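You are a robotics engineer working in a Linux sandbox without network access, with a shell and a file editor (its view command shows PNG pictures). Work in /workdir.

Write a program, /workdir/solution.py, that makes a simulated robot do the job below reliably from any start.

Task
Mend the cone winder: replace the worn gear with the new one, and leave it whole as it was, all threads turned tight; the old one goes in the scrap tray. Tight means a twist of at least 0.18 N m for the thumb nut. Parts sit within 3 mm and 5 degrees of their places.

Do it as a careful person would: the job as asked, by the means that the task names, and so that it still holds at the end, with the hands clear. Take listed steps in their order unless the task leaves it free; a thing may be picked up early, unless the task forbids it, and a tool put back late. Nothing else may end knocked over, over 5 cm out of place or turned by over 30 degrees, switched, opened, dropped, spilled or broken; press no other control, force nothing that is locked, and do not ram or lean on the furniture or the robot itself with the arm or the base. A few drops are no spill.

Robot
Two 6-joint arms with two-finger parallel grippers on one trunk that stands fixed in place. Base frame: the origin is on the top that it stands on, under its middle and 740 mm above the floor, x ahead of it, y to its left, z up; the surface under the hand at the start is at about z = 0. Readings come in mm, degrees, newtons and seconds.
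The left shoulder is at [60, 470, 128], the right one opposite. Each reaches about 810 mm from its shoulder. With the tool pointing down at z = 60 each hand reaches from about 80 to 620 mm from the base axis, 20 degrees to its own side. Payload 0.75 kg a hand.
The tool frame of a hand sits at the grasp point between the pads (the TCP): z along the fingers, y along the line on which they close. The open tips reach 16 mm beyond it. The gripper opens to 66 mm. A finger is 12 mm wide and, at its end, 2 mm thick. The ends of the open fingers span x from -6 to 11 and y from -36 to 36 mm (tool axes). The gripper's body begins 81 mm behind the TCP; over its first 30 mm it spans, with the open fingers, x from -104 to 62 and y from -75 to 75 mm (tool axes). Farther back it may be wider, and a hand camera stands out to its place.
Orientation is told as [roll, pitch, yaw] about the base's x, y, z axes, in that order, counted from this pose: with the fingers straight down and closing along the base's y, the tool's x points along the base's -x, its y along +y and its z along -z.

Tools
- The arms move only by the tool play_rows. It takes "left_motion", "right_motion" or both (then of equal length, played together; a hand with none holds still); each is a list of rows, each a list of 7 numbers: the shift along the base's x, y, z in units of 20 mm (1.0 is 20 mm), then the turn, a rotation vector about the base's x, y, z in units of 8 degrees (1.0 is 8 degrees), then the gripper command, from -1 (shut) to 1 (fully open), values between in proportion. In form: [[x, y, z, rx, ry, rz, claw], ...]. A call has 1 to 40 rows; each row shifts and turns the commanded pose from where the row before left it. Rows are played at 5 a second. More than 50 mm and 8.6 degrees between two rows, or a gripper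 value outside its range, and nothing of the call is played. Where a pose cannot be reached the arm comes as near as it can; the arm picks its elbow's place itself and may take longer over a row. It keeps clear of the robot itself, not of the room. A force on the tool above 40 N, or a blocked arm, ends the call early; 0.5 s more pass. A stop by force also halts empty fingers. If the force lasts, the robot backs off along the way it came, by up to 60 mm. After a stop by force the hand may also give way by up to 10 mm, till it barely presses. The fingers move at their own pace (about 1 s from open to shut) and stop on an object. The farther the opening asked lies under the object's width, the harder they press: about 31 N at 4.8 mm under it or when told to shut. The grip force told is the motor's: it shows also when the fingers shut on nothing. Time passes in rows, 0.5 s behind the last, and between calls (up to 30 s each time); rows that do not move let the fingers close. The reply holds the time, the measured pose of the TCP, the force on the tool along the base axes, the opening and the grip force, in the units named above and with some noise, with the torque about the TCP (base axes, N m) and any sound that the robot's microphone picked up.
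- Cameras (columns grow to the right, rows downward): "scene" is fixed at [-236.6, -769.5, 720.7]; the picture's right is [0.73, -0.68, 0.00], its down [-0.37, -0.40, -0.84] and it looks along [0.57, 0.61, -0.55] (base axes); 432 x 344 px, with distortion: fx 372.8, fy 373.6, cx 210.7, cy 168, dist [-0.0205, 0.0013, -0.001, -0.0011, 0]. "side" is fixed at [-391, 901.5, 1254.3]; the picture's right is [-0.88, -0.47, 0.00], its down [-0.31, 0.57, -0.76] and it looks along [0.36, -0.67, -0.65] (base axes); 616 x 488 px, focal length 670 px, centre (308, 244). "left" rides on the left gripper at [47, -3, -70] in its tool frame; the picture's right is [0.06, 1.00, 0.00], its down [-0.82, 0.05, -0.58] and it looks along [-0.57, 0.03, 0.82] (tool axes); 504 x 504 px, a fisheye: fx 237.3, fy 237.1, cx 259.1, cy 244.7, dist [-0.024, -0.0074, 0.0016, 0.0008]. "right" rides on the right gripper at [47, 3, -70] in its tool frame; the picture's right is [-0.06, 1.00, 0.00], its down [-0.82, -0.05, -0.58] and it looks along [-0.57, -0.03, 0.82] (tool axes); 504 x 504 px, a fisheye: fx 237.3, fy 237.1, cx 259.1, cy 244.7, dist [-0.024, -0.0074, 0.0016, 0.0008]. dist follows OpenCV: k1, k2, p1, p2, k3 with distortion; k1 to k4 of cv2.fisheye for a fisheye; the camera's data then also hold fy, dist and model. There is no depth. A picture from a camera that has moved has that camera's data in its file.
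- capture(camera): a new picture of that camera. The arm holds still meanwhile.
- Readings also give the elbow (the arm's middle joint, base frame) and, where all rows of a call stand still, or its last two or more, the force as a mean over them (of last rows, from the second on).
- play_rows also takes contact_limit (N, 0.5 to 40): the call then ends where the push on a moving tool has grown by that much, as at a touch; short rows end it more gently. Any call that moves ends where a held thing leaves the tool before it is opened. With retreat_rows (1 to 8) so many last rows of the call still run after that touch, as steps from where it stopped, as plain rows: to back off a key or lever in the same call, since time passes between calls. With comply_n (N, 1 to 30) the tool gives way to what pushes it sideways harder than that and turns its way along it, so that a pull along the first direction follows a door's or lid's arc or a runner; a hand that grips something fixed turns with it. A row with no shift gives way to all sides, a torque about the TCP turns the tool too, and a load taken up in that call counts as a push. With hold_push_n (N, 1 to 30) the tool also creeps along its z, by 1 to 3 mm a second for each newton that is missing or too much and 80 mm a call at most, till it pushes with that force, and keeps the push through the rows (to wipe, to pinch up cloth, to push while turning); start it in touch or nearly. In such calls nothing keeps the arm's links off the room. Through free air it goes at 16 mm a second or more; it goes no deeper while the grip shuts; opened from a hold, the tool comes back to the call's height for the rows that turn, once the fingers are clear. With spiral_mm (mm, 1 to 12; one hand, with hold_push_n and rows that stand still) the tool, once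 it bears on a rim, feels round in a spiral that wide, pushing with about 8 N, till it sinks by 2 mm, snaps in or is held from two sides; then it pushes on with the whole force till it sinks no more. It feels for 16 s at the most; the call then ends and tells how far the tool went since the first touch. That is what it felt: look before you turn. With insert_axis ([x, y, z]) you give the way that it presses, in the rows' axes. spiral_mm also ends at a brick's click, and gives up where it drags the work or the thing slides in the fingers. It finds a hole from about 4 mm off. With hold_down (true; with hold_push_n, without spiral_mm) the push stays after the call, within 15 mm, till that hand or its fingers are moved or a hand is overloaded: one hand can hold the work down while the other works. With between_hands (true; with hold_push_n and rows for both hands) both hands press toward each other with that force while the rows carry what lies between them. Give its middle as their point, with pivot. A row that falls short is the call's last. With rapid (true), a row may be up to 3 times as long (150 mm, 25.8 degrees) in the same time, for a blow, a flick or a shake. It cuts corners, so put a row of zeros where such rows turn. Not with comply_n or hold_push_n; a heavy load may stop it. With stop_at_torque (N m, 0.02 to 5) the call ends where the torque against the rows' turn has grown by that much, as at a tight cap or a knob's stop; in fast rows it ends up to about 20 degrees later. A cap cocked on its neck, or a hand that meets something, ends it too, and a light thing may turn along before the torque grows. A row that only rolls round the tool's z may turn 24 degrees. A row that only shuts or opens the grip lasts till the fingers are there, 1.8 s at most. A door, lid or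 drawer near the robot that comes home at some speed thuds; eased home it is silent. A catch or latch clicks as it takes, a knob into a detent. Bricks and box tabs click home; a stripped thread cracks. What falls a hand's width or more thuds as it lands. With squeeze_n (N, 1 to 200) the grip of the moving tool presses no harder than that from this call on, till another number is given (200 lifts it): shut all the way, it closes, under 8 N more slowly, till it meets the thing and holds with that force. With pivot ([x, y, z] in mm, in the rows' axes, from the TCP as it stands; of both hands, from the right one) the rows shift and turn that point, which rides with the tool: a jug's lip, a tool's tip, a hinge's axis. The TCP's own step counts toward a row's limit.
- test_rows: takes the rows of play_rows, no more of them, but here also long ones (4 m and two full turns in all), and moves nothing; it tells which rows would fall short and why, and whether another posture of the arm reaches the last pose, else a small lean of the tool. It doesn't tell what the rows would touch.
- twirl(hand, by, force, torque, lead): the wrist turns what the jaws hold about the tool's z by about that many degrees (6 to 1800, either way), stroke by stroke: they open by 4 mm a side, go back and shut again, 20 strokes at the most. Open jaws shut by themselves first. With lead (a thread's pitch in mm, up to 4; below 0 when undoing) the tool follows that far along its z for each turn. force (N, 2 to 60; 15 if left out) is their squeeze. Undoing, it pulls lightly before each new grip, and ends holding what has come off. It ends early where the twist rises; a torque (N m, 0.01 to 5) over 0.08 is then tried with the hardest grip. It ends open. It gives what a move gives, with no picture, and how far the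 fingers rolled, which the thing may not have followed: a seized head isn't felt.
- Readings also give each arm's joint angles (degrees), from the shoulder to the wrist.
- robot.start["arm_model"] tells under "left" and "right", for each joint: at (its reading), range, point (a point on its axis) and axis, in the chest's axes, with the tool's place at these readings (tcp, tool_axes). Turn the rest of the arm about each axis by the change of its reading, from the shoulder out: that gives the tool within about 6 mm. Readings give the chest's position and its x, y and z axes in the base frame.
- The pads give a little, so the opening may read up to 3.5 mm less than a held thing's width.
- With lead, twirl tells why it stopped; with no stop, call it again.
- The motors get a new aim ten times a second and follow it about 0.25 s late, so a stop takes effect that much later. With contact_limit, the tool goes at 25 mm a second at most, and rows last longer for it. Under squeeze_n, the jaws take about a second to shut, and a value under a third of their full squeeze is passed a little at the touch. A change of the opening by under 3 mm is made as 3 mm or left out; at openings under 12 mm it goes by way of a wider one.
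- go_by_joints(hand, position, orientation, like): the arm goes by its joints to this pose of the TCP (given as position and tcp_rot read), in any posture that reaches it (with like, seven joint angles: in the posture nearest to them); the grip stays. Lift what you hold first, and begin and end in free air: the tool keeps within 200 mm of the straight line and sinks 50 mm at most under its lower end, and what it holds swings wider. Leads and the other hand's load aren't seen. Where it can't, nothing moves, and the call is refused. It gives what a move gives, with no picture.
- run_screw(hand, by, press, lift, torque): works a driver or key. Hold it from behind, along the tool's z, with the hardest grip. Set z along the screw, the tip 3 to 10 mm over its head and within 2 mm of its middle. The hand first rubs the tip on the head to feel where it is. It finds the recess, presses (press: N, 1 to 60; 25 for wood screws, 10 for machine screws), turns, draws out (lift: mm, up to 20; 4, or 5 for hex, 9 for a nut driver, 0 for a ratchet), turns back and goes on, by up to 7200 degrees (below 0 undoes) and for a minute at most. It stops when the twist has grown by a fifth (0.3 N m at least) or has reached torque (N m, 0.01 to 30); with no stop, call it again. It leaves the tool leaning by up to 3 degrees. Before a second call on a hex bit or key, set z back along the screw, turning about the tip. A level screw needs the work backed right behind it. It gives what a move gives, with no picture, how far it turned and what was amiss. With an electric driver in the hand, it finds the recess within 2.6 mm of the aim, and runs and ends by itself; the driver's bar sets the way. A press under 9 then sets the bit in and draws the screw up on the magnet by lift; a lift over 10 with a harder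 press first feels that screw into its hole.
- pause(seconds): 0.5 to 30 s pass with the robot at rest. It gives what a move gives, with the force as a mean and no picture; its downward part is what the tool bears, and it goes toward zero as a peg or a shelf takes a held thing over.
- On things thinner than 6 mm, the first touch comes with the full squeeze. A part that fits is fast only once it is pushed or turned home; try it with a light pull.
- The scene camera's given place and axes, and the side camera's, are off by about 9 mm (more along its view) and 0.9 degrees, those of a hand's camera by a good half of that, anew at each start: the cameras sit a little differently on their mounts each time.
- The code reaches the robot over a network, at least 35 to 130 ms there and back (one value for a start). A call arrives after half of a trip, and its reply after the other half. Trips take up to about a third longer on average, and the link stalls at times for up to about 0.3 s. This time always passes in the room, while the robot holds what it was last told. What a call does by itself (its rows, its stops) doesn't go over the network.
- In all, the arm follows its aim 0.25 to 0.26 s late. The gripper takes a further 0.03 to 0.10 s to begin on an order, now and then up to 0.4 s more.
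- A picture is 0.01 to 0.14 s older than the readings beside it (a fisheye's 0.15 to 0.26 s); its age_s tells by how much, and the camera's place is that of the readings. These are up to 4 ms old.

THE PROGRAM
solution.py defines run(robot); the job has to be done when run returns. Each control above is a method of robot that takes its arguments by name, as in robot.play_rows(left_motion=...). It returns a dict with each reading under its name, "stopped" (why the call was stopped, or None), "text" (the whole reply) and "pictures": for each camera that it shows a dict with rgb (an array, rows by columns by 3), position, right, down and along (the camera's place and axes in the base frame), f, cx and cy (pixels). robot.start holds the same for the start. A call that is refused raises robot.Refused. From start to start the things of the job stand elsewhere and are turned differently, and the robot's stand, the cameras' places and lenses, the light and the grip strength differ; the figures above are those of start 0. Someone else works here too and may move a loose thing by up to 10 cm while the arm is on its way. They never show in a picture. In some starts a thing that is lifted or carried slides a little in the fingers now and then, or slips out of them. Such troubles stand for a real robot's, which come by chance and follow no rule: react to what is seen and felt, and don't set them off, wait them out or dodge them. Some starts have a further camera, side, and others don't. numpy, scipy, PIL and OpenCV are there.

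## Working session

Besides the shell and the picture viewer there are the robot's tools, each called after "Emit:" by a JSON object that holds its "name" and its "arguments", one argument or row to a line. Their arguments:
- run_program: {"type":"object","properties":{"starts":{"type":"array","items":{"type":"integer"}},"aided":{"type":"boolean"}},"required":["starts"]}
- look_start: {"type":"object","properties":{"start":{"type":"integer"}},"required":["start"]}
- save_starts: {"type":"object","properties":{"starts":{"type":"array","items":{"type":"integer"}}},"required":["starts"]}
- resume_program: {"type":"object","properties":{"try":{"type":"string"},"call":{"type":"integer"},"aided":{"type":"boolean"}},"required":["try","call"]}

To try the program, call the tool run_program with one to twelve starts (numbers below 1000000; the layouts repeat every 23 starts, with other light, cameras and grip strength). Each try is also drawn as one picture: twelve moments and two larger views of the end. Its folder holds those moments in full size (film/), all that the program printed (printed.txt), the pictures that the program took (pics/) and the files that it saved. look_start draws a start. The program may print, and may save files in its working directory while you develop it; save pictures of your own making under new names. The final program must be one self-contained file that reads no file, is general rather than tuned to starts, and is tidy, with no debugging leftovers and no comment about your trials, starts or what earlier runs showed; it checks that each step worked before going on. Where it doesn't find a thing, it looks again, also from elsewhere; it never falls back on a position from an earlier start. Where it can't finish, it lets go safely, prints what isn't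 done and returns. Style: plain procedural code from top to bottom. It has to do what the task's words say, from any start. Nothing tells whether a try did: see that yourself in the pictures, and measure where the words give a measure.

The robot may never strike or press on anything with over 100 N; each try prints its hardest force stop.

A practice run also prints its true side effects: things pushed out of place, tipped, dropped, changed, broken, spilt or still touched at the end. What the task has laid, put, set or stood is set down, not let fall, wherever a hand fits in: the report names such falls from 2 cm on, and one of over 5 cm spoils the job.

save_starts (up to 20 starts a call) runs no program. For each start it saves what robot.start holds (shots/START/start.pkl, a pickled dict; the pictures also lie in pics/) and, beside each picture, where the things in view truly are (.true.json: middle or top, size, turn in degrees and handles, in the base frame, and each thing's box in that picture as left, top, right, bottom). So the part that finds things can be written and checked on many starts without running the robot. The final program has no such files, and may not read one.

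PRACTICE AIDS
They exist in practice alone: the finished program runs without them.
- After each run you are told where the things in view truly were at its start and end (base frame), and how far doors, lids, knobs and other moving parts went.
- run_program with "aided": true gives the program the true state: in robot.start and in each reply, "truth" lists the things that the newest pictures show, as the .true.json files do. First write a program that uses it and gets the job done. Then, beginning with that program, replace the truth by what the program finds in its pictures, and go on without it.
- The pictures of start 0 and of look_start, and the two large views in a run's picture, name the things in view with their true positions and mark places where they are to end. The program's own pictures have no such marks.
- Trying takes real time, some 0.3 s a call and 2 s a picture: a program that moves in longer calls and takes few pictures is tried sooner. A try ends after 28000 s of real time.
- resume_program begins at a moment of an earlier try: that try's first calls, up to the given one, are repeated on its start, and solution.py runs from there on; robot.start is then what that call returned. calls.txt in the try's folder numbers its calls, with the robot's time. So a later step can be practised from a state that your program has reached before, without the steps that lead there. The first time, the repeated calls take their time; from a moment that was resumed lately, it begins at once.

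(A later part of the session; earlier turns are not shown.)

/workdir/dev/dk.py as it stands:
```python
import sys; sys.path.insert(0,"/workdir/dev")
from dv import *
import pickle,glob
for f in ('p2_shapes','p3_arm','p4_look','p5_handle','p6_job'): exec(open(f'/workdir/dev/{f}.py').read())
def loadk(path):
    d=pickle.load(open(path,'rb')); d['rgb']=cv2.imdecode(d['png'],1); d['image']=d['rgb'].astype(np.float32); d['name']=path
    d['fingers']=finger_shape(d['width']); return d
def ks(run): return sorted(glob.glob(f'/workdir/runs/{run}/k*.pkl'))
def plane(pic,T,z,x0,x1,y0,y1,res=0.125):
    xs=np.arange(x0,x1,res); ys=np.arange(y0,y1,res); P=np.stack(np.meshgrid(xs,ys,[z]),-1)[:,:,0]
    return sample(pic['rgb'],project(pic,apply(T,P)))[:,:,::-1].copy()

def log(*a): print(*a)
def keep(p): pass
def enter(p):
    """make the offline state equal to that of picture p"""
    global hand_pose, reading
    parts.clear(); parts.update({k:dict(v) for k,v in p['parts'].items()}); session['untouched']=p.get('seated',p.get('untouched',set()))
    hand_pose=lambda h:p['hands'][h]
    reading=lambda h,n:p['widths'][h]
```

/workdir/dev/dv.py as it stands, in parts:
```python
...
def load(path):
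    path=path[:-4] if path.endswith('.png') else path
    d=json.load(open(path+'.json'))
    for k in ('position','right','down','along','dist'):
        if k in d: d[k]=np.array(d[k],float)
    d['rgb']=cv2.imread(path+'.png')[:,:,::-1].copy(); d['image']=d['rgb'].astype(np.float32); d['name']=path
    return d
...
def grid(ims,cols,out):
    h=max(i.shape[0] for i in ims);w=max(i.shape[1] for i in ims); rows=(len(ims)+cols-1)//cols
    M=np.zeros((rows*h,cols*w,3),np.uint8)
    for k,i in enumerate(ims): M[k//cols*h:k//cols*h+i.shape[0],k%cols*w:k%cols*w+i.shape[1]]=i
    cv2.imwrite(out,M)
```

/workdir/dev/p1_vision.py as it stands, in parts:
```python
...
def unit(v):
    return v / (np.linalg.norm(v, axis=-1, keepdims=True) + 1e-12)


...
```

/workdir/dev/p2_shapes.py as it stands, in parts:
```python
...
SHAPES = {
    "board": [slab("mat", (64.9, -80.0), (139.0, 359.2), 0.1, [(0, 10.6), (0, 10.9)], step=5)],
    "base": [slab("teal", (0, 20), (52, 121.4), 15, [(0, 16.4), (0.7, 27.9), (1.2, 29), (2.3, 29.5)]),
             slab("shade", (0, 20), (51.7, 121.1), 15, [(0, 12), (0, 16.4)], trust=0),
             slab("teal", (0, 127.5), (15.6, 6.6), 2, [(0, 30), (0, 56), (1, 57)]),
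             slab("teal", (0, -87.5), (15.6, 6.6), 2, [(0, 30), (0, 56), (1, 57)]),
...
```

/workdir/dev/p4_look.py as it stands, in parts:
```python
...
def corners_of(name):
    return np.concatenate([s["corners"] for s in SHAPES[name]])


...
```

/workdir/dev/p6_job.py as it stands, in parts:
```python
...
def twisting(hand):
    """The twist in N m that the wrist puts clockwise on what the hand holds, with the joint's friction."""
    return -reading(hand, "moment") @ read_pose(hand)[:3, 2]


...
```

View /workdir/runs/038_start4/film.png

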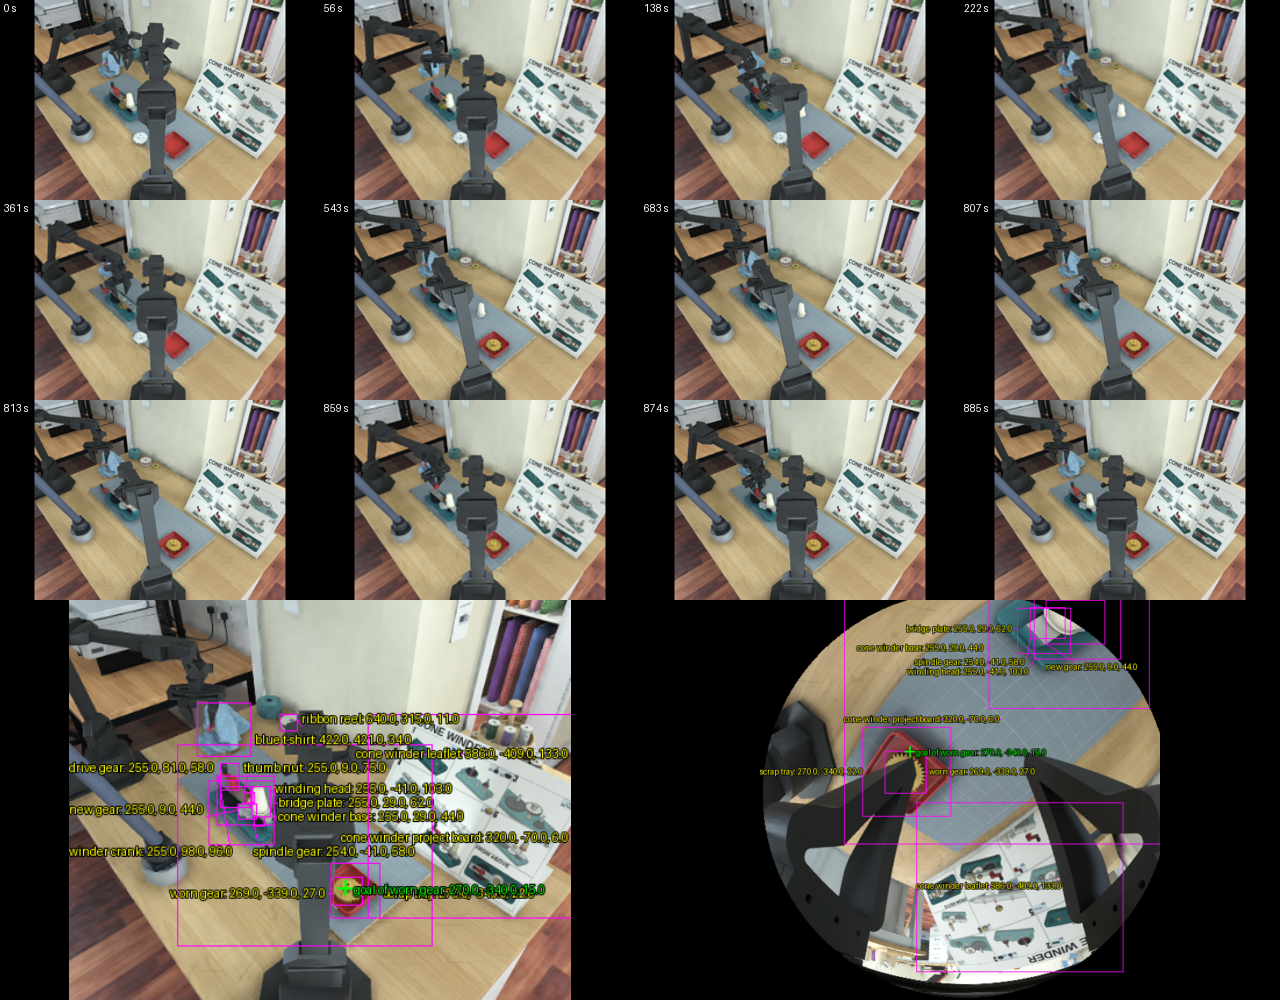

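```bash
cd /workdir
tail -4 runs/036_start0/printed.txt | cut -c1-250
python3 - <<'E'
import json,glob,collections,numpy as np
seen=collections.defaultdict(set)
for s in range(23):
    base=None; things={}
    for f in glob.glob(f'shots/{s}/pics/*.true.json'):
        d=json.load(open(f)); d=d['things'] if isinstance(d,dict) else d
        for t in d:
            if 'centre' in t: things[t['name']]=t
    b=np.array(things['cone winder base']['centre'])-[0,20,44]
    for n,t in things.items():
        if n in('drive gear','spindle gear','bridge plate','thumb nut','winding head','winder crank','worn gear','new gear','cone winder base','scrap tray'): continue
        seen[n].add((tuple((np.array(t['centre'])-b).round(-1).astype(int).tolist()),tuple(np.round(t.get('size',[0])).astype(int).tolist()),round(t.get('yaw',0),-1)))
for n,v in seen.items(): print(n,len(v),sorted(v)[:3])
E
```

```text
    return go(hand, *[T for T, end in zip(ends, (start, goal)) if height > end[2, 3] + 1], goal)
  File "solution.py", line 573, in go
    raise Mishap(f"the {hand} arm was stopped on its way ({stopped})")
<run_path>.Mishap: the left arm was stopped on its way (stopped in row 12 (left hand): the held thing left the tool; the commanded pose is now the measured one)
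cone winder project board 1 [((60, -80, 10), (720, 280, 11), -90.0)]
cone winder leaflet 10 [((320, -430, 130), (420, 193, 265), -90.0), ((320, -420, 130), (420, 193, 265), -90.0), ((320, -410, 130), (420, 193, 265), -90.0)]
paper tape roll 1 [((400, 210, 10), (46, 46, 15), -90.0)]
blue t-shirt 1 [((170, 410, 30), (0,), 0)]
ribbon reel 1 [((380, 300, 10), (80, 80, 22), -20.0)]
thread spool 1 [((540, -340, 80), (31, 27, 52), -0.0)]
```

```bash
cd /workdir && python3 - <<'E'
import sys; sys.path.insert(0,'dev')
from dk import *
from scipy.spatial import ConvexHull
for name in ['crank','head','nut','new gear']:
    C=corners_of(name); H=ConvexHull(C)
    m=0;c=0
    for s in SHAPES[name]:
        h=ConvexHull(s['corners']); o=s['corners'].mean(0)
        for t in h.simplices:
            P=s['corners'][t]; v=abs(np.linalg.det(P-o))/6; m+=v; c=c+v*(P.sum(0)+o)/4
    c=c/m; print(name,'vol',round(m),'com',c)
    # basins: gradient descent on support height
    rng=np.random.default_rng(0); D=unit(rng.normal(size=(400,3)))
    for it in range(1500):
        k=((C-c)@D.T).argmax(0); p=(C-c)[k]; g=p-(p*D).sum(1,keepdims=True)*D
        D=unit(D-0.02*unit(g)*(1 if it<900 else 0.1))
    import collections
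    key=[(round(float(d[0]),1),round(float(d[1]),1),round(float(d[2]),1)) if name=='crank' else round(float(np.degrees(np.arccos(-d[2])))/3)*3 for d in D]
    print(collections.Counter(key).most_common(9))
E
python3 - <<'E'
import sys; sys.path.insert(0,'/workdir/dev')
from dk import *
K=ks('038_start4'); ims=[]
for k in K:
    p=loadk(k)
    if 720<p['clock']<780 or 500<p['clock']<517:
        ims.append(cv2.resize(p['rgb'][130:400,130:400,::-1],None,fx=1.5,fy=1.5,interpolation=cv2.INTER_CUBIC))
grid(ims[:8],4,'/workdir/v/a.png')
E
```

```text
crank vol 22524 com [-0.   12.92 20.48]
[((-1.0, 0.1, 0.0), 164), ((1.0, 0.1, -0.0), 121), ((-0.0, 0.5, -0.9), 61), ((-0.1, -0.5, 0.8), 8), ((0.3, -0.5, 0.8), 6), ((0.2, -0.5, 0.8), 6), ((-0.4, -0.5, 0.8), 6), ((0.0, 1.0, 0.0), 5), ((-0.5, 0.4, -0.8), 5)]
head vol 57205 com [-0.   -0.   28.56]
[(99, 360), (0, 38), (180, 2)]
nut vol 7348 com [-0.    0.    9.46]
[(90, 138), (180, 122), (48, 96), (0, 44)]
new gear vol 32550 com [0.   0.   6.23]
[(144, 175), (0, 160), (90, 43), (180, 22)]
```

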